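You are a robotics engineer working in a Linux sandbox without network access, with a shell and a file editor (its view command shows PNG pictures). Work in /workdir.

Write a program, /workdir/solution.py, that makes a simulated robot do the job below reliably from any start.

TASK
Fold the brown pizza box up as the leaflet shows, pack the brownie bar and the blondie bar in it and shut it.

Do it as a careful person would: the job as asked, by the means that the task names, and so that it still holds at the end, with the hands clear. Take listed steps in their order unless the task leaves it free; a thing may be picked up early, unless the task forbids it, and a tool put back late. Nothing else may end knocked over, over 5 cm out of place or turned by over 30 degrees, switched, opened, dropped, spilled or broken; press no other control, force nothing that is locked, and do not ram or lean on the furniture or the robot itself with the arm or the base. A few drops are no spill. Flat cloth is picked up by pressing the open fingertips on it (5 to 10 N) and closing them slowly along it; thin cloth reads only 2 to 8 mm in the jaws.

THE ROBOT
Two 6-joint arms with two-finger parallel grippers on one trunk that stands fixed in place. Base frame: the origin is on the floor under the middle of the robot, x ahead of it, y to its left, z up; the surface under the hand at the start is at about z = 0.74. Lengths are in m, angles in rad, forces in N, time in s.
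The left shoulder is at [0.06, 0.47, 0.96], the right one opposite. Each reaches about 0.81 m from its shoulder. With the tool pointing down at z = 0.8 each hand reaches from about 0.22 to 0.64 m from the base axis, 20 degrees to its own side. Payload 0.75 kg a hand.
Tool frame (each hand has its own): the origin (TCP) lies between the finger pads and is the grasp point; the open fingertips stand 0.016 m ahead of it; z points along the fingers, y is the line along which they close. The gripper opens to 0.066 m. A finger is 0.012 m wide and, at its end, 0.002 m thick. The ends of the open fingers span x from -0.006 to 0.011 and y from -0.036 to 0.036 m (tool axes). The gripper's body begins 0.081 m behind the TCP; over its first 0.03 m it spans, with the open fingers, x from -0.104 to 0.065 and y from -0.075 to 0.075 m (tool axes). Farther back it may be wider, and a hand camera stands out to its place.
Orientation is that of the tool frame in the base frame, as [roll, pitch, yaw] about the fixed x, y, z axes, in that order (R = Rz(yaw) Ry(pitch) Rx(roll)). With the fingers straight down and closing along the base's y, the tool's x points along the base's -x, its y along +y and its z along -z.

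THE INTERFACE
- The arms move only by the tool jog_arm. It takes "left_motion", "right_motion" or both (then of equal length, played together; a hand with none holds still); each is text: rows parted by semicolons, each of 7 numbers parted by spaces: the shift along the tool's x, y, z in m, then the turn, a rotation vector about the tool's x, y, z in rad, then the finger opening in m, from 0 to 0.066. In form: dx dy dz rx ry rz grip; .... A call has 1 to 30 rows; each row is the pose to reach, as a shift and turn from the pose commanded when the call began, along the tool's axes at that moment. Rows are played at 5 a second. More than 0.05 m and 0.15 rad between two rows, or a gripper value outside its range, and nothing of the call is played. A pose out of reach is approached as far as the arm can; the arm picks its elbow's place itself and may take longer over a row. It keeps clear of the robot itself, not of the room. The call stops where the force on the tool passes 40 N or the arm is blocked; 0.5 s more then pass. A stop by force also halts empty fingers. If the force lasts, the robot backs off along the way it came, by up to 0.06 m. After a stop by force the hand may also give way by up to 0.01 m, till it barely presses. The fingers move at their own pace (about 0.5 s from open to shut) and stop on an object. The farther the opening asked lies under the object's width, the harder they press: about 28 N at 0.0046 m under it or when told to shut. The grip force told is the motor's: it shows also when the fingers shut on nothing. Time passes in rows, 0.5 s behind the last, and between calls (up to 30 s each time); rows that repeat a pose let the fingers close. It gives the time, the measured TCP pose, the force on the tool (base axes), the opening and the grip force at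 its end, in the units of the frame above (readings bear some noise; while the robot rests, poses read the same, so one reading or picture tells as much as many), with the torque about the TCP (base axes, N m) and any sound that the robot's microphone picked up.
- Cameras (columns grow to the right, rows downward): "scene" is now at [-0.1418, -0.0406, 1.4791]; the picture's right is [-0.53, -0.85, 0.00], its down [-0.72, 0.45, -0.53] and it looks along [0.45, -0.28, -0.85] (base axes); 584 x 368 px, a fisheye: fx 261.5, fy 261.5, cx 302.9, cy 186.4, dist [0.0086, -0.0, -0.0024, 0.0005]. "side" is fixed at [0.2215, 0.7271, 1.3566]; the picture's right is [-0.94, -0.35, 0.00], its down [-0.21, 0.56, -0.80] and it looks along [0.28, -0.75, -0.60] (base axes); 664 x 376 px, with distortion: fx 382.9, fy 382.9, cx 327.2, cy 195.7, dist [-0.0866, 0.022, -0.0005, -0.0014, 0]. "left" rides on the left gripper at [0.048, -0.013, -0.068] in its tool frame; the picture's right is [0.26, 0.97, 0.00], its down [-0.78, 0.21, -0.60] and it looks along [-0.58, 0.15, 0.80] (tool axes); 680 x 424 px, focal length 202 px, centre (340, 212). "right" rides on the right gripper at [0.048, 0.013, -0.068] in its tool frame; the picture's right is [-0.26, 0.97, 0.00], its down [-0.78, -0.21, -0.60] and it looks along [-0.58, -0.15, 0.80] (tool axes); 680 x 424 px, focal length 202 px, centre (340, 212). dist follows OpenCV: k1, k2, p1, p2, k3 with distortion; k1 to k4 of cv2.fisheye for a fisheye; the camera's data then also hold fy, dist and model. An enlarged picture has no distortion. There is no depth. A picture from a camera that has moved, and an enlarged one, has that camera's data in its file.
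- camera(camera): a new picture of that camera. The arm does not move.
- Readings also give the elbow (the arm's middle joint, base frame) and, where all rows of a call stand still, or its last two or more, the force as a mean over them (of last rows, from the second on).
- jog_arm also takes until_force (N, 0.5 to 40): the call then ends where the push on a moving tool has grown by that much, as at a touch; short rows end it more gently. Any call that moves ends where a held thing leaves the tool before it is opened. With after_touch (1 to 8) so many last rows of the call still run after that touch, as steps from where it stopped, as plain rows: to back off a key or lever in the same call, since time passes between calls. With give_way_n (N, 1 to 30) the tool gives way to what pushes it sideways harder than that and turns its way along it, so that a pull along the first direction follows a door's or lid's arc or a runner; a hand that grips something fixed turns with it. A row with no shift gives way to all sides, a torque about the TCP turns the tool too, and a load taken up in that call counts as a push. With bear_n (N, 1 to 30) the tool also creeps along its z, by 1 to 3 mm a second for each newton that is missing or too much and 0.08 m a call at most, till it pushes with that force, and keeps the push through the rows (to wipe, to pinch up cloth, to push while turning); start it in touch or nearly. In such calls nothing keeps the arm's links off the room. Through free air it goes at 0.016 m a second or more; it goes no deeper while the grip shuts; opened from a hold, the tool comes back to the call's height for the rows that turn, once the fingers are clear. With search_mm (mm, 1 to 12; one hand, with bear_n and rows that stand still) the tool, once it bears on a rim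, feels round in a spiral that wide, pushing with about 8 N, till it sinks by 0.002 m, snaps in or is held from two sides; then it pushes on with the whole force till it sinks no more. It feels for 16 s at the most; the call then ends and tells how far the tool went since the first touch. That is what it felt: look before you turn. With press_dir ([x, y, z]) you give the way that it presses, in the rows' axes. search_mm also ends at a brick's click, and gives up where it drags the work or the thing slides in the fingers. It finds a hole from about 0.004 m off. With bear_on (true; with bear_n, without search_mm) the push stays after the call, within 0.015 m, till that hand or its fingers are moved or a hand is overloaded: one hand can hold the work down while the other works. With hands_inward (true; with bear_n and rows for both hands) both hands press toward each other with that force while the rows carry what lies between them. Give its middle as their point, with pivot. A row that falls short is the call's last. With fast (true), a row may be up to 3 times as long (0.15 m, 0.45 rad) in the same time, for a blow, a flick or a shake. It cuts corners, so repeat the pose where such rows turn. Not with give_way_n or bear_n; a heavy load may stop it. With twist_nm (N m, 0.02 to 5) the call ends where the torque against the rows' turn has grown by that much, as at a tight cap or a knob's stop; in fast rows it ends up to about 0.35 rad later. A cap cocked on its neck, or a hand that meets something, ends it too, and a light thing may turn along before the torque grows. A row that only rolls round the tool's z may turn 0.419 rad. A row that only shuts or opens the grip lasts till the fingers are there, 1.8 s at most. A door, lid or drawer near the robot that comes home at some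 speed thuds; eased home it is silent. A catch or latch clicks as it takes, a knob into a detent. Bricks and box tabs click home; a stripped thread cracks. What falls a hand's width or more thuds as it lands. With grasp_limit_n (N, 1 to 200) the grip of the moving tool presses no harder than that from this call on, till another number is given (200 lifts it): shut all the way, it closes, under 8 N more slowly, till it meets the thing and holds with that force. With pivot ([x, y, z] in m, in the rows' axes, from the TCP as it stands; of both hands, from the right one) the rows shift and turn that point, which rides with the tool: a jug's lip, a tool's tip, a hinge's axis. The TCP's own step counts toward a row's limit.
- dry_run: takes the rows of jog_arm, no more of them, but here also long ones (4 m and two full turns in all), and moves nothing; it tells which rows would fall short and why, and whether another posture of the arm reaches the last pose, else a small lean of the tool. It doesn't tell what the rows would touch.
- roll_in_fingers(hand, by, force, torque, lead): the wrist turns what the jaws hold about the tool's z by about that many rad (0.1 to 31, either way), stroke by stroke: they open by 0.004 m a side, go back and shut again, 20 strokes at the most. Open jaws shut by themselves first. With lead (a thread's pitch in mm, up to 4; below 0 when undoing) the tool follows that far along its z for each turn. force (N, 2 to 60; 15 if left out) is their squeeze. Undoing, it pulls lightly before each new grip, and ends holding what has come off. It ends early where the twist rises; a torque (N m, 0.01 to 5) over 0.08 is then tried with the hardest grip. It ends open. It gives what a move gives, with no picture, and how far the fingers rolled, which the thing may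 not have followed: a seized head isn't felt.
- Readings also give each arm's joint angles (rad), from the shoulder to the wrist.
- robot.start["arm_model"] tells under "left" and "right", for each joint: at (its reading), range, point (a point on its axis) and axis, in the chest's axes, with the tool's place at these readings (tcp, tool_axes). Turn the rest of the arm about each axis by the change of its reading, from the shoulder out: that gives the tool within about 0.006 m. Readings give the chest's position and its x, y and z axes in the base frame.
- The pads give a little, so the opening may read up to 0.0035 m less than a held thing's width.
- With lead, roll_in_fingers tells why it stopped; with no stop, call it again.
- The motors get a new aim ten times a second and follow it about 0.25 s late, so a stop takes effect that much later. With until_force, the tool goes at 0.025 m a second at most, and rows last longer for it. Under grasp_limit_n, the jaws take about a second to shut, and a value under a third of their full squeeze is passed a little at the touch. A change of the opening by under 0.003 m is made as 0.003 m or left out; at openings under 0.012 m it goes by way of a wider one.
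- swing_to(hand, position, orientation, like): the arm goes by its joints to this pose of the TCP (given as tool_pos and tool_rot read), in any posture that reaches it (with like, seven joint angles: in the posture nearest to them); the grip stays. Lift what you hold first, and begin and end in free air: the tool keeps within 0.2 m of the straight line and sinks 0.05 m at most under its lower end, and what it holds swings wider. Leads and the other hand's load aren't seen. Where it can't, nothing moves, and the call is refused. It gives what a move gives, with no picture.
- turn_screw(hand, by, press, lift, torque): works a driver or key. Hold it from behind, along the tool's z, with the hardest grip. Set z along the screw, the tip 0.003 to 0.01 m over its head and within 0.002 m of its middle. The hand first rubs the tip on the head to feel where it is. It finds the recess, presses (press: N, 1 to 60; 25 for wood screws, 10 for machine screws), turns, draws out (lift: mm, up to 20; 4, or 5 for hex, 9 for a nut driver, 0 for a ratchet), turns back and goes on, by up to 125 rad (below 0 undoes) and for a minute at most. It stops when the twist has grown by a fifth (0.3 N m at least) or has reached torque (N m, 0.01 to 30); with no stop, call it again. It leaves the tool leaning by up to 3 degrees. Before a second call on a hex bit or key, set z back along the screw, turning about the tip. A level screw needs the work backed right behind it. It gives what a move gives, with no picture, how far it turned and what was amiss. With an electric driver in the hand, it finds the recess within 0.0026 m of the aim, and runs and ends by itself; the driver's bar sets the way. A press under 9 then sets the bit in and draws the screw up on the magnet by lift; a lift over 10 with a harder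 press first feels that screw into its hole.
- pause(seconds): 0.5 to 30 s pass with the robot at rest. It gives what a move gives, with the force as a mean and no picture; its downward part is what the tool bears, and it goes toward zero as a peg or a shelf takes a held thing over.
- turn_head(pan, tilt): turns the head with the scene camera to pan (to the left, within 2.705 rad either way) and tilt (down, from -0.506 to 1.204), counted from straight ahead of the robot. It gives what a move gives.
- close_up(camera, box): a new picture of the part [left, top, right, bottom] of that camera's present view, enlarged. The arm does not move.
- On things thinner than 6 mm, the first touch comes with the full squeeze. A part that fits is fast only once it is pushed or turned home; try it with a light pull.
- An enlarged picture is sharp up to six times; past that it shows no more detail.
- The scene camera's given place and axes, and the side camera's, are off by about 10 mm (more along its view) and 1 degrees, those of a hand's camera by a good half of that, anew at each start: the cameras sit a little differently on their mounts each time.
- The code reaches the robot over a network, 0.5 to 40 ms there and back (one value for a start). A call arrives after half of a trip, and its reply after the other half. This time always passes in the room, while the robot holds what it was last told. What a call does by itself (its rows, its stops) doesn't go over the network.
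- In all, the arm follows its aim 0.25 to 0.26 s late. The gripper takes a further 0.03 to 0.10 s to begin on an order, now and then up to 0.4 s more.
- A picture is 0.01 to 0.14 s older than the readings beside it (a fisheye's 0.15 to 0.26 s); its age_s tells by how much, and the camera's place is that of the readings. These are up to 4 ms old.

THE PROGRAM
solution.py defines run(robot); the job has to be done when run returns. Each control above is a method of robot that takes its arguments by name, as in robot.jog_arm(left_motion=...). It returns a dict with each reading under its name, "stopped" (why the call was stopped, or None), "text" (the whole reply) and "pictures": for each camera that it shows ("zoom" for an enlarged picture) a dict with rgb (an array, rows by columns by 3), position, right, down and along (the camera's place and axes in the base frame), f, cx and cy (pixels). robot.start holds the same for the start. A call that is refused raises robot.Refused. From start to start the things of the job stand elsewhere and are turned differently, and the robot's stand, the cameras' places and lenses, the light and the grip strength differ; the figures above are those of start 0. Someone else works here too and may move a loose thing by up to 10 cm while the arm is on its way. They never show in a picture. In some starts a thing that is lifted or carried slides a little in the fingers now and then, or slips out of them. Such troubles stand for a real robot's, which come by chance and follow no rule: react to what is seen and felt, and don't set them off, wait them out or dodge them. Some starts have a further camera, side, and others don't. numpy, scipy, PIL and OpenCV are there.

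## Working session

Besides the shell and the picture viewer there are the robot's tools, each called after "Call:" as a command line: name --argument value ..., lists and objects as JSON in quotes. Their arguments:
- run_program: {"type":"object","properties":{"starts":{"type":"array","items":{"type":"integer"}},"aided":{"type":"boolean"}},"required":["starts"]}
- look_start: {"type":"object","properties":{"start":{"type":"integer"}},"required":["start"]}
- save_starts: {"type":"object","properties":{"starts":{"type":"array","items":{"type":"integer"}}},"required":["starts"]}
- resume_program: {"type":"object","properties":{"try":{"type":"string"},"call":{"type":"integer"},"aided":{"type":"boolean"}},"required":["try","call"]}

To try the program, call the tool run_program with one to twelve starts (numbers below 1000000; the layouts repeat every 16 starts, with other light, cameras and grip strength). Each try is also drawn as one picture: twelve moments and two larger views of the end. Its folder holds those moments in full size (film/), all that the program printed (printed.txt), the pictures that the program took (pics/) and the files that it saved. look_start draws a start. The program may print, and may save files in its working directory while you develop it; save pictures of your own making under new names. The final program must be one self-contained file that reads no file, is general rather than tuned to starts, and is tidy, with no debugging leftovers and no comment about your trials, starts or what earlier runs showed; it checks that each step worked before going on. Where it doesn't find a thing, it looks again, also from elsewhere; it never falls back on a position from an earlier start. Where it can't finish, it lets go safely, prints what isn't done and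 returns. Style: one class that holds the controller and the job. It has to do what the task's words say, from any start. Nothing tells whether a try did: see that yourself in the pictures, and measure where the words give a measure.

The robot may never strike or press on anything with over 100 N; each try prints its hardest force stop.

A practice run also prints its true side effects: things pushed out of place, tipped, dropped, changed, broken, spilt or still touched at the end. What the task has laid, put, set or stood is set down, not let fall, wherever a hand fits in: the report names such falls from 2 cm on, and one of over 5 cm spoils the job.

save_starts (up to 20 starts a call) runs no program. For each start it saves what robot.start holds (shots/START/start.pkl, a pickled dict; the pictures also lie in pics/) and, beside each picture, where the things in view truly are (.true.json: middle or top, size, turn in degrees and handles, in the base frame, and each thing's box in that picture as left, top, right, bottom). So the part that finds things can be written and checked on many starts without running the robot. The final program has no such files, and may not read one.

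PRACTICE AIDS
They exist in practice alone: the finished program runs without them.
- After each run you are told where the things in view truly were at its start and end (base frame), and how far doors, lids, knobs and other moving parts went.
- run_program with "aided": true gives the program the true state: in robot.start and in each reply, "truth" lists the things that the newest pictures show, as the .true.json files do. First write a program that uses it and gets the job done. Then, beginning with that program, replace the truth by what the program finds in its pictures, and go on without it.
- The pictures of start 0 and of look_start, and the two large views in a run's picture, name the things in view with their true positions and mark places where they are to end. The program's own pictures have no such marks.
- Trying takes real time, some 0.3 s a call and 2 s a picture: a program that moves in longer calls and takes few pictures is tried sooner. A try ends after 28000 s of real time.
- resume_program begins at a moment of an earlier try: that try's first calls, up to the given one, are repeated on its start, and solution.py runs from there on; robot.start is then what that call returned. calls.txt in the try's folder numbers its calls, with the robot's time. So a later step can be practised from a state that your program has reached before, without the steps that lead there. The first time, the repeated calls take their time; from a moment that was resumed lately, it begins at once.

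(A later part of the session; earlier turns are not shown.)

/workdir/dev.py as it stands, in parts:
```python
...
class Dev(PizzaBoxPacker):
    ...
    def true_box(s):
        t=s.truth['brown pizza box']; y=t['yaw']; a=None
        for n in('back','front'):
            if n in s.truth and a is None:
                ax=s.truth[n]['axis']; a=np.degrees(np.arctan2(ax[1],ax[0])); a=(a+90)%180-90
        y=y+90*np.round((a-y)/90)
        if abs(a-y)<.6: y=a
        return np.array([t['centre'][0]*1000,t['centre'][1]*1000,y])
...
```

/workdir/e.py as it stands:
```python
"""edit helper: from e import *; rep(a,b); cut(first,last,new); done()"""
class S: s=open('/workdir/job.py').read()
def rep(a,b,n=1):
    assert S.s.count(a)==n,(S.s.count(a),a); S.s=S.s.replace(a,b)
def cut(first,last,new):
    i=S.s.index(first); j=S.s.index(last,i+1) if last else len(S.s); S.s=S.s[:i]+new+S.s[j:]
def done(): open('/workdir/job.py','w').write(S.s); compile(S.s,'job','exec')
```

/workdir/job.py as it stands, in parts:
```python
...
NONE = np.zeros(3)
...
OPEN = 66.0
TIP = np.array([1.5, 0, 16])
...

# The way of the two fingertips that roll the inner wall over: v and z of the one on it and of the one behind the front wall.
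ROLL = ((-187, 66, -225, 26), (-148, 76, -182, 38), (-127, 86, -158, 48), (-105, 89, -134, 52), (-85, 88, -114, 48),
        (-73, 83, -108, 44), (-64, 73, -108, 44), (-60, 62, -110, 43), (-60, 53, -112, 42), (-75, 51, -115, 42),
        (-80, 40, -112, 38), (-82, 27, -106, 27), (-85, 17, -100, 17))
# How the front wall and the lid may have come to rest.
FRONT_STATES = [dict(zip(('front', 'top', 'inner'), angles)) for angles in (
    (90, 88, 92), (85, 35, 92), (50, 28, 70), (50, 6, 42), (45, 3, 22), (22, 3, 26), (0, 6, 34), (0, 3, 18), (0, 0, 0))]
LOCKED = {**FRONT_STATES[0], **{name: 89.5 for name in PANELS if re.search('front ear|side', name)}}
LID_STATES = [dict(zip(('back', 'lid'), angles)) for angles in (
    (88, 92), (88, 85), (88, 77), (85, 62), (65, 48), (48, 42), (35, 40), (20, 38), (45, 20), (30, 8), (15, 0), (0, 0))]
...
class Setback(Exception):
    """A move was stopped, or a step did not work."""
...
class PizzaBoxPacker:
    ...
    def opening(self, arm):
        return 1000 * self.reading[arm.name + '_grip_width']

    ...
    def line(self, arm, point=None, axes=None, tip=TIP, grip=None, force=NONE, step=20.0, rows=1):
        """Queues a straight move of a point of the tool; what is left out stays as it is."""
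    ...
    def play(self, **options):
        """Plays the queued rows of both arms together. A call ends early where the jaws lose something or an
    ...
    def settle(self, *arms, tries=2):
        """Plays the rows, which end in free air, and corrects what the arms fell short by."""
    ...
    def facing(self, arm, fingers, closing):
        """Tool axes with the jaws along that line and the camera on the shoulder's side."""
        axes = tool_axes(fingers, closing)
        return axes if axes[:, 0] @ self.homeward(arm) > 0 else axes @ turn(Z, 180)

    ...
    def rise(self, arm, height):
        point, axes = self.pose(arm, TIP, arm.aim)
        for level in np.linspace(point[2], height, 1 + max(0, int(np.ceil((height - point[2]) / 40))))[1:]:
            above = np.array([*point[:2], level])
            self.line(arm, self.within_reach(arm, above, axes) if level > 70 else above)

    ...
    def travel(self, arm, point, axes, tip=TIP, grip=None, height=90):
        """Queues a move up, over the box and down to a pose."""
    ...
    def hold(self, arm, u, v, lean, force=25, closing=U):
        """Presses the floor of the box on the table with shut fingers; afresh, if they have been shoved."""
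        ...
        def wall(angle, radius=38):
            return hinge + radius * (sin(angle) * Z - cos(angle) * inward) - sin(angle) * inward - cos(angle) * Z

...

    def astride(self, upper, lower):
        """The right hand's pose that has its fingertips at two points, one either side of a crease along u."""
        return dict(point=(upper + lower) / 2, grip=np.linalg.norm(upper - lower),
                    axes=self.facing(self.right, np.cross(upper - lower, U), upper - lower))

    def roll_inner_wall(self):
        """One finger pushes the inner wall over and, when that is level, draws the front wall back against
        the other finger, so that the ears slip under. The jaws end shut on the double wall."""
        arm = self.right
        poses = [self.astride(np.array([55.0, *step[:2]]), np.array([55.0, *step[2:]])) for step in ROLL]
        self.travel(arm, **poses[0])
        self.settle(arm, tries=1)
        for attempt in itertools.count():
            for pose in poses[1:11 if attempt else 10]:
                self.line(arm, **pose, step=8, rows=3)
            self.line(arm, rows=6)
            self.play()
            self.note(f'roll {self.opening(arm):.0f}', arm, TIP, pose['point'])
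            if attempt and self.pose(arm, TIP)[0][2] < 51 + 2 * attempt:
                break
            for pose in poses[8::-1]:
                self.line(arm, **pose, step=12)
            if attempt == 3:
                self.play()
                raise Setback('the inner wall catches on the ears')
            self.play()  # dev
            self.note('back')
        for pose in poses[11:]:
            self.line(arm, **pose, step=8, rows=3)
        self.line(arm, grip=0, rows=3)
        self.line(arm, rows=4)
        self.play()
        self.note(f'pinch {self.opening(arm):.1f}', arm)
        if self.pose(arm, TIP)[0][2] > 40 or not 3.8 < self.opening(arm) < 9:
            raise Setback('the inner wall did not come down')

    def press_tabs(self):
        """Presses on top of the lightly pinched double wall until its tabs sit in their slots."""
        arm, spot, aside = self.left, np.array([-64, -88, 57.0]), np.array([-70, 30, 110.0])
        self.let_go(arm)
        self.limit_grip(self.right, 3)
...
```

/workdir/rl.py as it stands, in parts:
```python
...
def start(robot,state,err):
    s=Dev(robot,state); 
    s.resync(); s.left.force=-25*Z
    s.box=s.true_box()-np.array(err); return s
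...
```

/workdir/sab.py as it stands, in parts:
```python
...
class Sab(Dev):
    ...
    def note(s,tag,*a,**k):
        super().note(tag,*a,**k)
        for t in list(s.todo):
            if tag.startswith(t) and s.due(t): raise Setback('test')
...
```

Call:
resume_program --try "071_start90" --call 194 --aided true

```text
start 90: the program ran to its end; ended at 480 s after 30 calls; force stops 1, the hardest at 40 N; side effects: bake box is still touched; picture: runs/073_start90/film.png
truly, at the start (base frame, m): brown pizza box middle [0.317, -0.01, 0.741], turned 7.0 degrees; brownie bar middle [0.31, -0.298, 0.75], turned 15.0 degrees; brown pizza box inside top [0.317, -0.009, 0.742], turned 7.0 degrees; blondie bar middle [0.525, -0.291, 0.75], turned -6.0 degrees; brown pizza box left side middle [0.201, -0.024, 0.741], turned to 0.0 degrees (shut 90.0, open 0.0); brown pizza box front wall middle [0.332, -0.13, 0.741], turned to -0.0 degrees (shut 90.0, open 0.0); brown pizza box back wall middle [0.303, 0.11, 0.741], turned to -0.0 degrees (shut 90.0, open 0.0); brown pizza box left front ear middle [0.216, -0.145, 0.741], turned to -0.0 degrees (shut 90.0, open 0.0); brown pizza box left back ear middle [0.187, 0.095, 0.741], turned to 0.0 degrees (shut 90.0, open 0.0); brown pizza box right side middle [0.433, 0.004, 0.741], turned to 0.0 degrees (shut 90.0, open 0.0); brown pizza box wall top middle [0.335, -0.158, 0.741], turned to -0.0 degrees (shut 90.0, open 0.0); brown pizza box inner wall middle [0.339, -0.186, 0.741], turned to -0.0 degrees (shut 90.0, open 0.0); brown pizza box right front ear middle [0.448, -0.116, 0.741], turned to -0.0 degrees (shut 90.0, open 0.0); brown pizza box right back ear middle [0.419, 0.123, 0.741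], turned to 0.0 degrees (shut 90.0, open 0.0); brown pizza box lid middle [0.289, 0.226, 0.741], turned to 0.0 degrees (shut 90.0, open 0.0); brown pizza box left lid wing middle [0.18, 0.217, 0.741], turned to 0.0 degrees (shut 90.0, open 0.0)
truly, at the end (base frame, m): brown pizza box middle [0.414, 0.005, 0.741], turned 8.0 degrees; brownie bar middle [0.31, -0.298, 0.75], turned 15.0 degrees; brown pizza box inside top [0.414, 0.006, 0.742], turned 8.0 degrees; blondie bar middle [0.525, -0.291, 0.75], turned -6.0 degrees; brown pizza box back wall middle [0.398, 0.124, 0.741], turned to 0.6 degrees (shut 90.0, open 0.0); brown pizza box right back ear middle [0.491, 0.137, 0.766], turned to -0.5 degrees (shut 90.0, open 0.0); brown pizza box inner wall middle [0.429, -0.1, 0.798], turned to 74.5 degrees (shut 90.0, open 0.0); brown pizza box right side middle [0.507, 0.018, 0.767], turned to 83.7 degrees (shut 90.0, open 0.0); brown pizza box wall top middle [0.432, -0.122, 0.784], turned to 25.8 degrees (shut 90.0, open 0.0); brown pizza box right front ear middle [0.492, -0.081, 0.77], turned to 82.9 degrees (shut 90.0, open 0.0); brown pizza box front wall middle [0.43, -0.105, 0.761], turned to 51.0 degrees (shut 90.0, open 0.0); brown pizza box left back ear middle [0.303, 0.111, 0.766], turned to -0.6 degrees (shut 90.0, open 0.0); brown pizza box left front ear middle [0.362, -0.1, 0.771], turned to 80.8 degrees (shut 90.0, open 0.0); brown pizza box lid middle [0.381, 0.24, 0.741], turned to -0.6 degrees (shut 90.0, open 0.0); brown pizza box left side middle [0.32, -0.008, 0.767], turned to 81.1 degrees (shut 90.0, open 0.0); brown pizza box right lid wing middle [0.488, 0.259, 0.741], turned to 0.4 degrees (shut 90.0, open 0.0)
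truly, parts that move: brown pizza box left side turns from 90 (shut) to 0 (open) degrees: 0 at the start, 0 to 89.2 on the way, 81.1 at the end; brown pizza box front wall turns from 90 (shut) to 0 (open) degrees: -0 at the start, -0 to 91.4 on the way, 51 at the end; brown pizza box back wall turns from 90 (shut) to 0 (open) degrees: -0 at the start, -0.1 to 0.9 on the way, 0.6 at the end; brown pizza box left front ear turns from 90 (shut) to 0 (open) degrees: -0 at the start, -0 to 108.2 on the way, 80.8 at the end; brown pizza box left back ear turns from 90 (shut) to 0 (open) degrees: 0 at the start, -0.7 to 0 on the way, -0.6 at the end; brown pizza box right side turns from 90 (shut) to 0 (open) degrees: 0 at the start, 0 to 88 on the way, 83.7 at the end; brown pizza box wall top turns from 90 (shut) to 0 (open) degrees: -0 at the start, -0 to 53.2 on the way, 25.8 at the end; brown pizza box inner wall turns from 90 (shut) to 0 (open) degrees: -0 at the start, -0 to 126.8 on the way, 74.5 at the end
8 fti 81 16 67 =164 S 80 77 E 88 92 F [-4. -4.  2.] dv 0.0
c z 53 up [-61.  54.] lo [-95.  51.] r 32 fti 91 13 80 =184 S 82 83 E 97 106 F [-7. -5. 12.] dv 0.0
HIGH 135 rep/go right [-9. -7. 33.] [0. 0. 0.]
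d z 51 up [-66.  52.] lo [-94.  51.] r 27 fti 91 12 87 =189 S 83 85 E 96 106 F [-10.  -6.  33.] dv 1.0
e z 51 up [-76.  51.] lo [-94.  51.] r 18 fti 91 13 92 =196 S 84 87 E 95 104 F [-9. -5. 22.] dv 1.0
shut %.1f z 51 up [-88.  51.] lo [-93.  51.] r 8 fti 90 22 118 =231 S 86 89 E 91 92 F [-8. -6. 21.] dv 1.0
opening 5.7
begin -4 z 48 up [-190.   68.] lo [-228.   28.] r 64 fti 51 14 63 =128 S 84 81 E 83 81 F [-4. -0.  2.] dv 1.0
a z 57 up [-89.  77.] lo [-119.   38.] r 41 fti 61 14 65 =140 S 83 80 E 84 83 F [-4. -2.  1.] dv 1.0
b z 56 up [-69.  68.] lo [-105.   44.] r 40 fti 75 15 71 =162 S 82 78 E 87 86 F [-6. -3.  1.] dv 1.0
c z 43 up [-65.  44.] lo [-98.  42.] r 32 fti 89 19 96 =204 S 84 84 E 89 89 F [-2. -2.  2.] dv 0.0
STOPPED 143 rep/go stopped in row 10 (right hand): the held thing left the tool; the commanded pose is now th
STOPPED 144 rep/go stopped in row 3 (right hand): the held thing left the tool; the commanded pose is now the
d z 19 up [-75.  19.] lo [-100.   19.] r 41 fti 90 34 121 =245 S 87 87 E 90 90 F [-5. -2.  4.] dv 0.0
STOPPED 146 rep/go stopped in row 4 (right hand): the held thing left the tool; the commanded pose is now the
e z 18 up [-82.  18.] lo [-98.  18.] r 40 fti 90 40 126 =256 S 88 88 E 90 90 F [ 7.  7. -2.] dv 0.0
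STOPPED 148 rep/shut stopped in row 1 (right hand): the held thing left the tool; the commanded pose is now the
shut %.1f z 17 up [-91.  17.] lo [-96.  17.] r 38 fti 90 53 126 =270 S 88 88 E 90 90 F [ 0.  3. -2.] dv 0.0
opening 4.8999999999999995
begin 4 z 45 up [-186.   65.] lo [-224.   25.] r 61 fti 51 26 74 =151 S 84 81 E 83 81 F [-4. -0.  2.] dv 0.0
a z 57 up [-82.  76.] lo [-113.   37.] r 44 fti 62 25 74 =161 S 82 79 E 84 83 F [-4. -2.  2.] dv 0.0
b z 52 up [-64.  64.] lo [-100.   40.] r 38 fti 81 23 67 =171 S 81 80 E 88 96 F [-6. -4.  1.] dv 0.0
c z 52 up [-60.  53.] lo [-94.  51.] r 32 fti 91 21 74 =186 S 83 84 E 98 108 F [-10.  -9.  14.] dv 0.0
HIGH 155 rep/go right [-8. -9. 34.] [0. 0. 0.]
d z 51 up [-65.  51.] lo [-94.  51.] r 28 fti 91 12 88 =191 S 84 86 E 96 107 F [-9. -9. 34.] dv 0.0
e z 51 up [-76.  51.] lo [-93.  51.] r 18 fti 91 16 92 =199 S 85 86 E 95 97 F [-9. -7. 24.] dv 1.0
shut %.1f z 50 up [-86.  50.] lo [-93.  50.] r 9 fti 90 26 114 =230 S 86 86 E 91 91 F [-12. -10.  22.] dv 1.0
opening 6.8
```

```bash
cd /workdir; cp job.py job_v7.py; cat > /tmp/ed.py <<'EOF'
from e import *
cut("# The way of the two fingertips that roll", "(-80, 40, -112, 38), (-82, 27, -106, 27), (-85, 17, -100, 17))",
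'''# The way of the two fingertips that roll the inner wall over: v and z of the one on it and of the one behind the front wall.
# Once the wall's crease is bent it no longer pulls the front wall up, which the finger behind has to do.
FRESH_ROLL = ((-187, 66, -225, 26), (-148, 76, -182, 38), (-127, 86, -158, 48), (-105, 89, -134, 52), (-85, 88, -114, 48),
              (-73, 83, -108, 44), (-64, 73, -108, 44), (-60, 62, -110, 43), (-60, 53, -112, 42), (-75, 51, -115, 42),
              (-80, 40, -112, 38))
BENT_ROLL = ((-187, 66, -225, 26), (-150, 72, -183, 32), (-126, 77, -157, 37), (-107, 78, -138, 38), (-89, 79, -120, 40),
             (-77, 77, -108, 41), (-70, 67, -106, 42), (-67, 59, -106, 42), (-67, 52, -107, 42), (-76, 50, -112, 41),
             (-79, 40, -110, 38))
PINCH = ((-79, 30, -108, 29), (-80, 18, -105, 18), (-85, 17, -100, 17))''')
cut("    def astride(self, upper, lower):", "raise Setback('the inner wall did not come down')",
'''    def astride(self, upper, lower):
        """The right hand's pose that has its fingertips at two points, one either side of a crease along u."""
        return dict(point=(upper + lower) / 2, grip=np.linalg.norm(upper - lower),
                    axes=self.facing(self.right, np.cross(upper - lower, U), upper - lower))

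    def roll_inner_wall(self):
        """One finger pushes the inner wall over and, when that is level, draws the front wall back against
        the other finger, so that the ears slip under. A first pass only bends the crease, and where the
        wall lands on the ears the next one goes a little aside. The jaws end shut on the double wall."""
        def pose(step):
            return self.astride(np.array([55.0, step[0] + shift, step[1]]), np.array([55.0, step[2] + shift, step[3]]))

        def sinks(steps, level):
            for step in steps:
                self.line(arm, **pose(step), step=8, rows=3)
            self.line(arm, rows=5)
            self.play()
            self.note(f'roll {self.passes} {self.opening(arm):.0f}', arm)
            return self.pose(arm, TIP)[0][2] < level

        arm, shift = self.right, 0
        self.travel(arm, **pose(FRESH_ROLL[0]))
        self.settle(arm, tries=1)
        for _ in range(6):
            way = FRESH_ROLL if self.passes < 2 else BENT_ROLL
            shift = 0 if self.passes < 2 else (3, -6, 0, -3)[self.passes % 4]
            self.passes += 1
            if self.passes == 1:
                sinks(way[1:-1], 0)
            elif sinks(way[1:], 55) and sinks(PINCH[:1], 43):
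                break
            for step in way[8::-1]:
                self.line(arm, **pose(step), step=12)
            self.play()
            self.note('back')
        else:
            raise Setback('the inner wall catches on the ears')
        shift = 0
        sinks(PINCH[1:], 0)
        self.line(arm, grip=0, rows=3)
        self.line(arm, rows=4)
        self.play()
        self.note(f'pinch {self.opening(arm):.1f}', arm)
        if self.pose(arm, TIP)[0][2] > 40 or not 3.8 < self.opening(arm) < 9:
            raise Setback('the inner wall did not come down')''')
done()
EOF
PYTHONPATH=. python3 /tmp/ed.py; sed -n '/def __init__/,/def call/p' job.py; grep -n "ROLL" job.py rl.py sab.py
```

```text
    def __init__(self, robot):
        self.robot = robot
        self.reading = robot.start
        self.box = WALL_WORK
        self.angles = {name: 0.0 for name in PANELS if name != 'floor'}
        self.locked = False
        self.clicks = 0
        self.carrier = None
        self.packed = {}
        self.tints = {'left': [], 'right': [], 'scene': []}
        self.scene_error = NONE, np.eye(3)
        self.overview = None
        self.left, self.right = self.arms = [self.new_arm('left', 1), self.new_arm('right', -1)]

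    # ------------------------------------------------------------------ arms

    def new_arm(self, name, sign):
        arm = SimpleNamespace(name=name, sign=sign, offsets=np.zeros(6), mount=np.zeros(6), grip=OPEN)
        self.restart(arm)
        return arm

    def restart(self, arm):
        """Drops an arm's queued rows and plans on from where it stands."""
        arm.aim, arm.rows, arm.force, arm.way = self.joints(arm), [], NONE, np.zeros(6)
        arm.sent = arm.aim - JOINT_SAG

    def other(self, arm):
        return self.left if arm is self.right else self.right

    def call(self, control, **arguments):
job.py:72:FRESH_ROLL = ((-187, 66, -225, 26), (-148, 76, -182, 38), (-127, 86, -158, 48), (-105, 89, -134, 52), (-85, 88, -114, 48),
job.py:75:BENT_ROLL = ((-187, 66, -225, 26), (-150, 72, -183, 32), (-126, 77, -157, 37), (-107, 78, -138, 38), (-89, 79, -120, 40),
job.py:1175:        self.travel(arm, **pose(FRESH_ROLL[0]))
job.py:1178:            way = FRESH_ROLL if self.passes < 2 else BENT_ROLL
rl.py:20:def back(s,dv=0,T=ROLL):Traceback (most recent call last):
  File "/tmp/ed.py", line 58, in <module>
    done()
    ~~~~^^
  File "/workdir/e.py", line 7, in done
    def done(): open('/workdir/job.py','w').write(S.s); compile(S.s,'job','exec')
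                                                        ~~~~~~~^^^^^^^^^^^^^^^^^^
  File "job", line 78
    PINCH = ((-79, 30, -108, 29), (-80, 18, -105, 18), (-85, 17, -100, 17))(-80, 40, -112, 38), (-82, 27, -106, 27), (-85, 17, -100, 17))
                                                                                                                                        ^
SyntaxError: unmatched ')'
```

```bash
cd /workdir; cat e.py; python3 - <<'EOF'
s=open('job.py').read()
s=s.replace("(-85, 17, -100, 17))(-80, 40, -112, 38), (-82, 27, -106, 27), (-85, 17, -100, 17))","(-85, 17, -100, 17))")
s=s.replace("raise Setback('the inner wall did not come down')raise Setback('the inner wall did not come down')","raise Setback('the inner wall did not come down')")
s=s.replace("        self.clicks = 0\n        self.carrier","        self.clicks = 0\n        self.passes = 0\n        self.carrier")
open('job.py','w').write(s); compile(s,'j','exec')
EOF
sed -n '/def roll_inner_wall/,/def press_tabs/p' job.py | tail -14
cat > solution.py <<'EOF'
import sys; sys.path.insert(0,'/workdir')
from rl import *
def run(robot):
    s=start(robot,'071_start90/stage2',[-4.5,0.0,-0.4]); s.left.force=NONE
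    s.hold(s.left, 40, 84, (-0.1, 0.55)); s.passes=2
    for dv in (0,3,-3):
        s.box=s.true_box()-[-4.5,-dv,-0.4]; s.passes=2; print('dv',dv)
        try: s.roll_inner_wall()
        except Setback as e: print(e)
        s.line(s.right,grip=OPEN,rows=3); s.rise(s.right,120); s.play()
EOF
python3 -c "import solution"
```

```text
"""edit helper: from e import *; rep(a,b); cut(first,last,new); done()"""
class S: s=open('/workdir/job.py').read()
def rep(a,b,n=1):
    assert S.s.count(a)==n,(S.s.count(a),a); S.s=S.s.replace(a,b)
def cut(first,last,new):
    i=S.s.index(first); j=S.s.index(last,i+1) if last else len(S.s); S.s=S.s[:i]+new+S.s[j:]
def done(): open('/workdir/job.py','w').write(S.s); compile(S.s,'job','exec')
            self.play()
            self.note('back')
        else:
            raise Setback('the inner wall catches on the ears')
        shift = 0
        sinks(PINCH[1:], 0)
        self.line(arm, grip=0, rows=3)
        self.line(arm, rows=4)
        self.play()
        self.note(f'pinch {self.opening(arm):.1f}', arm)
        if self.pose(arm, TIP)[0][2] > 40 or not 3.8 < self.opening(arm) < 9:
            raise Setback('the inner wall did not come down')

    def press_tabs(self):Traceback (most recent call last):
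  File "<string>", line 1, in <module>
    import solution
  File "/workdir/solution.py", line 2, in <module>
    from rl import *
  File "/workdir/rl.py", line 20, in <module>
    def back(s,dv=0,T=ROLL):
                      ^^^^
NameError: name 'ROLL' is not defined
```

Call:
resume_program --try "071_start90" --call 194 --aided true

```text
start 90: the program crashed; ended at 390 s after 0 calls; force stops 0; side effects: none; picture: runs/074_start90/film.png
truly, at the start (base frame, m): brown pizza box middle [0.317, -0.01, 0.741], turned 7.0 degrees; brownie bar middle [0.31, -0.298, 0.75], turned 15.0 degrees; brown pizza box inside top [0.317, -0.009, 0.742], turned 7.0 degrees; blondie bar middle [0.525, -0.291, 0.75], turned -6.0 degrees; brown pizza box left side middle [0.201, -0.024, 0.741], turned to 0.0 degrees (shut 90.0, open 0.0); brown pizza box front wall middle [0.332, -0.13, 0.741], turned to -0.0 degrees (shut 90.0, open 0.0); brown pizza box back wall middle [0.303, 0.11, 0.741], turned to -0.0 degrees (shut 90.0, open 0.0); brown pizza box left front ear middle [0.216, -0.145, 0.741], turned to -0.0 degrees (shut 90.0, open 0.0); brown pizza box left back ear middle [0.187, 0.095, 0.741], turned to 0.0 degrees (shut 90.0, open 0.0); brown pizza box right side middle [0.433, 0.004, 0.741], turned to 0.0 degrees (shut 90.0, open 0.0); brown pizza box wall top middle [0.335, -0.158, 0.741], turned to -0.0 degrees (shut 90.0, open 0.0); brown pizza box inner wall middle [0.339, -0.186, 0.741], turned to -0.0 degrees (shut 90.0, open 0.0); brown pizza box right front ear middle [0.448, -0.116, 0.741], turned to -0.0 degrees (shut 90.0, open 0.0); brown pizza box right back ear middle [0.419, 0.123, 0.741], turned to 0.0 degrees (shut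 90.0, open 0.0); brown pizza box lid middle [0.289, 0.226, 0.741], turned to 0.0 degrees (shut 90.0, open 0.0); brown pizza box left lid wing middle [0.18, 0.217, 0.741], turned to 0.0 degrees (shut 90.0, open 0.0)
truly, at the end (base frame, m): brown pizza box middle [0.403, 0.008, 0.741], turned 5.0 degrees; brownie bar middle [0.31, -0.298, 0.75], turned 15.0 degrees; brown pizza box inside top [0.402, 0.01, 0.742], turned 5.0 degrees; blondie bar middle [0.525, -0.291, 0.75], turned -6.0 degrees; brown pizza box lid flap middle [0.371, 0.358, 0.741], turned to 0.5 degrees (shut 90.0, open 0.0); brown pizza box left lid wing middle [0.273, 0.239, 0.741], turned to 0.7 degrees (shut 90.0, open 0.0); brown pizza box lid middle [0.381, 0.245, 0.741], turned to 0.0 degrees (shut 90.0, open 0.0); brown pizza box inner wall middle [0.413, -0.113, 0.806], turned to 56.0 degrees (shut 90.0, open 0.0); brown pizza box wall top middle [0.414, -0.123, 0.78], turned to 13.5 degrees (shut 90.0, open 0.0); brown pizza box left back ear middle [0.297, 0.119, 0.766], turned to -0.6 degrees (shut 90.0, open 0.0); brown pizza box right lid wing middle [0.489, 0.259, 0.741], turned to 0.5 degrees (shut 90.0, open 0.0); brown pizza box left front ear middle [0.345, -0.095, 0.771], turned to 78.8 degrees (shut 90.0, open 0.0); brown pizza box back wall middle [0.392, 0.129, 0.741], turned to -0.0 degrees (shut 90.0, open 0.0); brown pizza box front wall middle [0.413, -0.104, 0.76], turned to 45.9 degrees (shut 90.0, open 0.0); brown pizza box right back ear middle [0.486, 0.136, 0.767], turned to -0.5 degrees (shut 90.0, open 0.0); brown pizza box right front ear middle [0.476, -0.082, 0.77], turned to 81.3 degrees (shut 90.0, open 0.0)
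truly, parts that move: brown pizza box left side turns from 90 (shut) to 0 (open) degrees: 0 at the start, 0 to 0 on the way, 0 at the end; brown pizza box front wall turns from 90 (shut) to 0 (open) degrees: -0 at the start, -0 to 45.9 on the way, 45.9 at the end; brown pizza box back wall turns from 90 (shut) to 0 (open) degrees: -0 at the start, -0 to -0 on the way, -0 at the end; brown pizza box left front ear turns from 90 (shut) to 0 (open) degrees: -0 at the start, -0 to 78.8 on the way, 78.8 at the end; brown pizza box left back ear turns from 90 (shut) to 0 (open) degrees: 0 at the start, -0.6 to 0 on the way, -0.6 at the end; brown pizza box right side turns from 90 (shut) to 0 (open) degrees: 0 at the start, 0 to 0 on the way, 0 at the end; brown pizza box wall top turns from 90 (shut) to 0 (open) degrees: -0 at the start, -0 to 13.5 on the way, 13.5 at the end; brown pizza box inner wall turns from 90 (shut) to 0 (open) degrees: -0 at the start, -0 to 56 on the way, 56 at the end
Traceback (most recent call last):
  File "solution.py", line 2, in <module>
    from rl import *
  File "/workdir/rl.py", line 20, in <module>
    def back(s,dv=0,T=ROLL):
                      ^^^^
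NameError: name 'ROLL' is not defined
```

```bash
cd /workdir; sed -i 's/T=ROLL/T=FRESH_ROLL/' rl.py; sed -i 's/^    s.resync(); s.left.force=-25\*Z/    s.resync(); s.left.force=-25*Z; s.passes=0/' rl.py; python3 -c "import solution" && echo ok
```

```text
ok
```

Call:
resume_program --try "071_start90" --call 194 --aided true

```text
start 90: the program ran to its end; ended at 466 s after 24 calls; force stops 0; side effects: bake box is still touched; picture: runs/075_start90/film.png
truly, at the start (base frame, m): brown pizza box middle [0.317, -0.01, 0.741], turned 7.0 degrees; brownie bar middle [0.31, -0.298, 0.75], turned 15.0 degrees; brown pizza box inside top [0.317, -0.009, 0.742], turned 7.0 degrees; blondie bar middle [0.525, -0.291, 0.75], turned -6.0 degrees; brown pizza box left side middle [0.201, -0.024, 0.741], turned to 0.0 degrees (shut 90.0, open 0.0); brown pizza box front wall middle [0.332, -0.13, 0.741], turned to -0.0 degrees (shut 90.0, open 0.0); brown pizza box back wall middle [0.303, 0.11, 0.741], turned to -0.0 degrees (shut 90.0, open 0.0); brown pizza box left front ear middle [0.216, -0.145, 0.741], turned to -0.0 degrees (shut 90.0, open 0.0); brown pizza box left back ear middle [0.187, 0.095, 0.741], turned to 0.0 degrees (shut 90.0, open 0.0); brown pizza box right side middle [0.433, 0.004, 0.741], turned to 0.0 degrees (shut 90.0, open 0.0); brown pizza box wall top middle [0.335, -0.158, 0.741], turned to -0.0 degrees (shut 90.0, open 0.0); brown pizza box inner wall middle [0.339, -0.186, 0.741], turned to -0.0 degrees (shut 90.0, open 0.0); brown pizza box right front ear middle [0.448, -0.116, 0.741], turned to -0.0 degrees (shut 90.0, open 0.0); brown pizza box right back ear middle [0.419, 0.123, 0.741], turned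 to 0.0 degrees (shut 90.0, open 0.0); brown pizza box lid middle [0.289, 0.226, 0.741], turned to 0.0 degrees (shut 90.0, open 0.0); brown pizza box left lid wing middle [0.18, 0.217, 0.741], turned to 0.0 degrees (shut 90.0, open 0.0)
truly, at the end (base frame, m): brown pizza box middle [0.408, 0.005, 0.741], turned 6.0 degrees; brownie bar middle [0.31, -0.298, 0.75], turned 15.0 degrees; brown pizza box inside top [0.408, 0.006, 0.742], turned 6.0 degrees; blondie bar middle [0.525, -0.291, 0.75], turned -6.0 degrees; brown pizza box back wall middle [0.395, 0.125, 0.741], turned to 0.7 degrees (shut 90.0, open 0.0); brown pizza box right back ear middle [0.489, 0.134, 0.766], turned to -0.5 degrees (shut 90.0, open 0.0); brown pizza box inner wall middle [0.419, -0.1, 0.797], turned to 74.4 degrees (shut 90.0, open 0.0); brown pizza box right side middle [0.501, 0.015, 0.767], turned to 83.7 degrees (shut 90.0, open 0.0); brown pizza box right front ear middle [0.482, -0.084, 0.77], turned to 82.7 degrees (shut 90.0, open 0.0); brown pizza box wall top middle [0.421, -0.122, 0.784], turned to 28.1 degrees (shut 90.0, open 0.0); brown pizza box front wall middle [0.419, -0.106, 0.761], turned to 50.3 degrees (shut 90.0, open 0.0); brown pizza box left back ear middle [0.301, 0.115, 0.766], turned to -0.6 degrees (shut 90.0, open 0.0); brown pizza box lid middle [0.384, 0.242, 0.741], turned to -0.7 degrees (shut 90.0, open 0.0); brown pizza box left front ear middle [0.351, -0.098, 0.771], turned to 80.6 degrees (shut 90.0, open 0.0); brown pizza box left side middle [0.313, -0.004, 0.767], turned to 81.1 degrees (shut 90.0, open 0.0); brown pizza box right lid wing middle [0.491, 0.256, 0.741], turned to 0.4 degrees (shut 90.0, open 0.0)
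truly, parts that move: brown pizza box left side turns from 90 (shut) to 0 (open) degrees: 0 at the start, 0 to 89.4 on the way, 81.1 at the end; brown pizza box front wall turns from 90 (shut) to 0 (open) degrees: -0 at the start, -0 to 90.5 on the way, 50.3 at the end; brown pizza box back wall turns from 90 (shut) to 0 (open) degrees: -0 at the start, -0 to 0.7 on the way, 0.7 at the end; brown pizza box left front ear turns from 90 (shut) to 0 (open) degrees: -0 at the start, -0 to 102 on the way, 80.6 at the end; brown pizza box left back ear turns from 90 (shut) to 0 (open) degrees: 0 at the start, -0.6 to 0 on the way, -0.6 at the end; brown pizza box right side turns from 90 (shut) to 0 (open) degrees: 0 at the start, 0 to 89.4 on the way, 83.7 at the end; brown pizza box wall top turns from 90 (shut) to 0 (open) degrees: -0 at the start, -0 to 53.7 on the way, 28.1 at the end; brown pizza box inner wall turns from 90 (shut) to 0 (open) degrees: -0 at the start, -0 to 125.9 on the way, 74.4 at the end
hold 25 [-3.  3. 27.] [43.1 81.3  7. ] front=46 top=14 inner=56 FS=83 FFE=81 NS=81 NFE=79 BOX [-2.5 -2.  -1. ]
dv 0
roll 3 30 [ 55.  -85.4  52. ] front=86 top=17 inner=84 FFE=89 NS=84 NFE=100 BOX [-4.5 -1.  -0.4]
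roll 3 30 [ 53.9 -87.3  34.4] front=89 top=25 inner=109 FS=86 NFE=90
roll 3 16 [ 55.6 -89.5  24.7] top=42 inner=118 FS=87 FFE=91 NS=87
pinch 4.9 [ 57.7 -93.9  23. ] top=54 inner=126 BOX [-2.5 -1.   0.2]
dv 3
roll 3 31 [ 52.6 -89.   43.8] front=85 top=26 inner=91 FFE=89 BOX [-4.5 -3.  -0.4]
roll 3 30 [ 50.8 -89.5  31.1] front=88 top=35 inner=103
STOPPED 142 sinks/roll_inner_wall stopped in row 8 (right hand): the held thing left the tool; the commanded pose is now the
roll 3 14 [ 53.6 -92.8  15.8] front=90 top=43 inner=124
pinch 4.9 [ 54.9 -96.6  15.2] top=54 inner=126
dv -3
roll 3 30 [ 50.4 -86.4  43.3] front=81 top=29 inner=92 FS=89 NS=89 BOX [-4.5  3.  -0.4]
roll 3 30 [ 49.4 -86.2  30.4] front=87 top=35 inner=107
roll 3 15 [ 48.9 -86.9  16.2] front=90 top=42 inner=123
pinch 4.9 [ 50.5 -90.6  15.8] top=54 inner=126
```

```bash
cd /workdir; cut -c1-150 runs/075_start90/printed.txt
```

```text
hold 25 [-3.  3. 27.] [43.1 81.3  7. ] front=46 top=14 inner=56 FS=83 FFE=81 NS=81 NFE=79 BOX [-2.5 -2.  -1. ]
dv 0
roll 3 30 [ 55.  -85.4  52. ] front=86 top=17 inner=84 FFE=89 NS=84 NFE=100 BOX [-4.5 -1.  -0.4]
roll 3 30 [ 53.9 -87.3  34.4] front=89 top=25 inner=109 FS=86 NFE=90
roll 3 16 [ 55.6 -89.5  24.7] top=42 inner=118 FS=87 FFE=91 NS=87
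pinch 4.9 [ 57.7 -93.9  23. ] top=54 inner=126 BOX [-2.5 -1.   0.2]
dv 3
roll 3 31 [ 52.6 -89.   43.8] front=85 top=26 inner=91 FFE=89 BOX [-4.5 -3.  -0.4]
roll 3 30 [ 50.8 -89.5  31.1] front=88 top=35 inner=103
STOPPED 142 sinks/roll_inner_wall stopped in row 8 (right hand): the held thing left the tool; the commanded pose is now the
roll 3 14 [ 53.6 -92.8  15.8] front=90 top=43 inner=124
pinch 4.9 [ 54.9 -96.6  15.2] top=54 inner=126
dv -3
roll 3 30 [ 50.4 -86.4  43.3] front=81 top=29 inner=92 FS=89 NS=89 BOX [-4.5  3.  -0.4]
roll 3 30 [ 49.4 -86.2  30.4] front=87 top=35 inner=107
roll 3 15 [ 48.9 -86.9  16.2] front=90 top=42 inner=123
pinch 4.9 [ 50.5 -90.6  15.8] top=54 inner=126
```

```bash
cd /workdir; sed -n '/def fold_back_ears/,/def fold_wing/p' job.py; grep -B14 -A8 STOPPED runs/071_start91/log.txt | cut -c1-160; sed -n 238,246p runs/071_start91/calls.txt
```

```text
    def fold_back_ears(self):
        self.drag(WALL_WORK)
        for which in SIDES:
            self.bend(which + ' back ear', 73, 150, self.fold_ear)

    def clamp(self, u, force):
        """Holds the box down by its front wall with the right hand."""
        arm = self.right
        self.travel(arm, np.array([u, -92.3, 33]), self.facing(arm, -Z, V), grip=40)
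        self.settle(arm)
        self.line(arm, grip=0, rows=4)
        self.line(arm, force=-force * Z)
        self.play()

    def unclamp(self):
        self.line(self.right, rows=2)
        self.line(self.right, grip=40, rows=4)
        self.rise(self.right, 90)

    def firm_front(self):
        """Presses the top of the front wall level again, since clamping makes it ride up."""
        arm, spot = self.right, np.array([0, -92.3, 56])
        self.hover(arm, spot + 35 * Z, self.facing(arm, -Z, U), grip=0)
        self.line(arm, spot + 10 * Z)
        self.settle(arm)
        self.line(arm, spot, step=5)
        self.line(arm, force=-25 * Z)
        self.line(arm, force=arm.force, rows=3)
        self.play()
        self.note(f"firmed {np.round(self.reading[arm.name + '_force'])}", arm)
        self.let_go(arm)

    def pry_lid(self):
        """Lifts the flat lid by friction on the flap's edge, so far that it stays ajar."""
        arm, edge = self.left, np.array([0, 374.3, 0])
        axes, corner = self.hook(arm, -V, 8)
        for attempt in range(7):
            self.hold_floor()
            self.hover(arm, edge + 40 * V + 130 * Z, axes, corner, OPEN, [AJAR_STATES])
            if self.on_panel('flap', edge[:2])[0][2] > 15:
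                return
            self.hover(arm, edge + 8 * V + 45 * Z, axes, corner)
            start = self.catch(arm, edge + 5 * (attempt % 3) * U, -V, corner, 13)
            for angle in (0.3, 0.6, 1, 1.5, 2.2, 3, 4, 5, *range(7, 30, 2), *range(30, 52, 3)):
                along = cos(angle) * V + sin(angle) * Z
                self.line(arm, start + 227.6 * (along - V), tip=corner, force=-np.interp(angle, (30, 50), (13, 6)) * along)
            self.play()
            self.note('up', arm, corner, start + 227.6 * (along - V))
            self.line(self.right, force=self.right.force[2] * Z)
            self.line(arm, rows=10)
            for angle, radius in ((42, 235), (33, 255), (28, 285)):
                self.line(arm, (0, 146.7, 0) + radius * (cos(angle) * V + sin(angle) * Z), tip=corner)
        raise Setback('the lid would not come off the table')

    def raise_back(self):
        """Takes the lid by its flap and pulls the back wall upright with it."""
        arm, ajar, pressing = self.left, self.angles['back'] + self.angles['lid'], self.right.force

        def grasp(back, away=0):
            lid, flap = (np.interp(back, (0, 40, 90), angles) for angles in ((ajar, 8, 10), (50 - ajar, 15, -20)))
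            point, axes = self.on_panel('flap', (0, 350), {'back': back, 'lid': lid, 'flap': flap})
            return point + away * axes[:, 1], self.facing(arm, -axes[:, 1], axes[:, 2])

        axes = grasp(0)[1]
        lower = TIP - V * np.sign(axes[2, 1]) * 20
        outside, under = (np.maximum(self.on_panel('flap', (0, v))[0] + shift, (-np.inf, 0, 2))
                          for v, shift in ((374, 14 * (V - Z)), (355, -9 * Z)))
        self.line(self.right, force=pressing / 2)
        self.travel(arm, outside + 6 * Z, axes, lower, grip=40, height=outside[2] + 60)
        self.settle(arm, tries=1)
        self.line(arm, outside, tip=lower, step=4)
        self.line(arm, under, tip=lower, step=6)
        self.line(arm, *grasp(0), grip=0, rows=6)
        self.line(arm, rows=3)
        self.play()
        self.note('pinched', arm)
        self.line(self.right, force=pressing)
        for back in range(0, 91, 5):
            self.line(arm, *grasp(back), force=np.interp(back, (20, 70), (0, 6)) * (cos(back) * V + sin(back) * Z))
        self.play()
        self.call('pause', seconds=4)
        self.note('held', arm)
        for back in range(85, 49, -5):
            self.line(arm, *grasp(back))
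        self.line(arm, grip=40, rows=3)
        self.line(arm, *grasp(50, 70), grip=OPEN)
        self.settle(arm, tries=1)
        self.locate(arm, AJAR_STATES)

    def raise_lid(self):
        if self.angles['back'] < 15:
            self.drag(LID_WORK)
            self.firm_front()
            self.pry_lid()
            self.raise_back()
        if self.angles['back'] < 15:
            raise Setback('the back wall did not come up')

    def hold_floor(self):
        """Holds the box down while its lid is worked on, unless the bars weigh it down."""
        if not self.packed:
            self.hold(self.right, 0, -20, (-0.1, -0.35), force=21, closing=V)

    def fold_wing(self, name, peak):
  fit#213 hover 643/708  dbox [-0.9  0.7  0.1] true-fit [-3.   4.9  0.3] top:88/85
firmed [-3. -2. 26.] [  2.1 -89.9  54.3] top=89 inner=91 BOX [-1.6  4.2  0.3]
hold 21 [ 2.  2. 25.] [  3.2 -23.7   3.1] 
  fit#221 hover 568/586  dbox [ 3.8  1.1 -0. ] true-fit [-6.4  3.1  0.3] 
  fit#224 hover 513/532  dbox [-0.3  0.1  0.1] true-fit [-6.8  2.5  0.3] 
level 0.6  BOX [-7.2  1.9  0.3]
caught err [-0.3 -0.3  0.8] 
up err [-4.6 -2.6 -4.2] flap=7
  fit#231 hover 564/579  dbox [-1.1 -0.7 -0. ] true-fit [-6.1  2.6  0.3] flap:5/7
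  fit#234 hover 509/527  dbox [-0.  -0.4 -0. ] true-fit [-6.5  2.4  0.3] 
level 0.6 
caught err [0.4 0.2 0.6] 
up err [-5.3 -0.4 -5.1] back=14 lid=27 flap=40
  fit#241 hover 557/582  dbox [-1.6 -0.3  0.1] true-fit [-5.6  2.2  0.2] flap:25/23
STOPPED 243 raise_back/raise_lid stopped in row 14 (right hand): the force on the tool passed its limit at 40 N (the readin
SETBACK stopped in row 14 (right hand): the force on the tool passed its limit at 40 N (the readings are from after the stop); the commanded pose is now the mea
box 0.94 [414.  -44.   10.2] flap=24 BOX [-5.3 -4.7  0.2]
  fit#261 find_anew 975/1038  dbox [ 0.7 -0.3 -0. ] true-fit [-3.7  5.3  0.2] 
  fit#264 hover 645/708  dbox [-0.9  1.   0.1] true-fit [-2.8  4.3  0.2] 
firmed [-2. -2. 28.] [ -1.5 -92.7  54.2]  BOX [-1.4  3.7  0.2]
hold 21 [-4. -2. 24.] [  2.2 -22.1   3.2] 
  fit#271 hover 557/581  dbox [3.6 1.9 0. ] true-fit [-5.   1.9  0.1] flap:27/24
pinched [ -0.5 336.9  34.9] flap=41 BOX [-5.8  2.9  0.1]
238 501.0 s jog_arm
239 505.6 s jog_arm
240 505.6 s camera
241 505.6 s close_up
242 510.6 s jog_arm
243 513.9 s jog_arm
244 516.7 s jog_arm
245 517.4 s jog_arm
246 520.4 s jog_arm
```

```bash
cd /workdir; grep -h -E "^(HIGH|STOPPED)" runs/06[5-9]_start*/log.txt runs/071_start*/log.txt | grep -v "held thing" | awk '{print $1,$3,($1=="HIGH"?$4:"")}' | sort | uniq -c | sort -rn | head -30; grep -h "^SETBACK" runs/066_start*/log.txt runs/069_start*/log.txt runs/071_start*/log.txt | cut -c1-70 | sort | uniq -c | sort -rn
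```

```text
     35 HIGH pry/pry_side left
     15 HIGH crease_side/raise_sides right
     14 HIGH pry/pry_side right
     14 HIGH catch/pry right
     13 HIGH pry/raise_front left
     12 HIGH catch/pry left
      7 HIGH hold/pry_side left
      7 HIGH crease_side/raise_sides left
      2 HIGH roll_inner_wall/lock_front left
      2 HIGH firm_front/raise_lid right
      1 STOPPED roll_inner_wall/lock_front 
      1 STOPPED raise_back/raise_lid 
      1 HIGH tuck_flap/shut right
      1 HIGH raise_front/lock_front left
      1 HIGH hold/pry_side right
      1 HIGH hold/crease_side right
      1 HIGH hold/crease_side left
      1 HIGH catch/pry_lid left
      6 SETBACK an arm cannot go its way 
      5 SETBACK the lid does not stay shut 
      5 SETBACK the inner wall did not come down 
      4 SETBACK the brownie bar is nowhere to be seen 
      2 SETBACK the brownie bar could not be picked up 
      1 SETBACK stopped in row 8 (right hand): the force on the tool passed it
      1 SETBACK stopped in row 14 (right hand): the force on the tool passed i
```

```bash
cd /workdir; python3 build.py dev; cat mk.sh; ./mk.sh 0 9 2>&1 | cut -c1-200 | tail -30
```

```text
#!/bin/bash
cd /workdir; printf '%s\n' "$@" | xargs -P2 -I{} sh -c 'python3 mock.py {} 2>&1 | tr -s " " > tmp/m{}.txt'
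for n in "$@"; do echo "== $n"; grep -v "fold_ear 1[0-9] \|pry.* [3-9] call\|pry.* 1[0-9] call\|right flap\|\[407.7\|\[420.2" tmp/m$n.txt; done
== 0
hands pinch_fold/fold_ear 8 call 110 row 29 [440. 103. 761.] [468. -51. 789.] [([-104., 22., -81.]), ([ 35., 75., -108.])]
leaflet grip_bar/pick_bar 23 call 285 row 4 [ 321. 334. 1015.] [ 527. -301. 746.] [-104. -22. -81.]
time 705 calls 326
== 9
WARN moved brownie [ 586. -208. 26.5] 52
hands pinch_fold/fold_ear 8 call 156 row 29 [440. 103. 761.] [468. -51. 789.] [([-104., 22., -81.]), ([ 35., 75., -108.])]
time 770 calls 372
```

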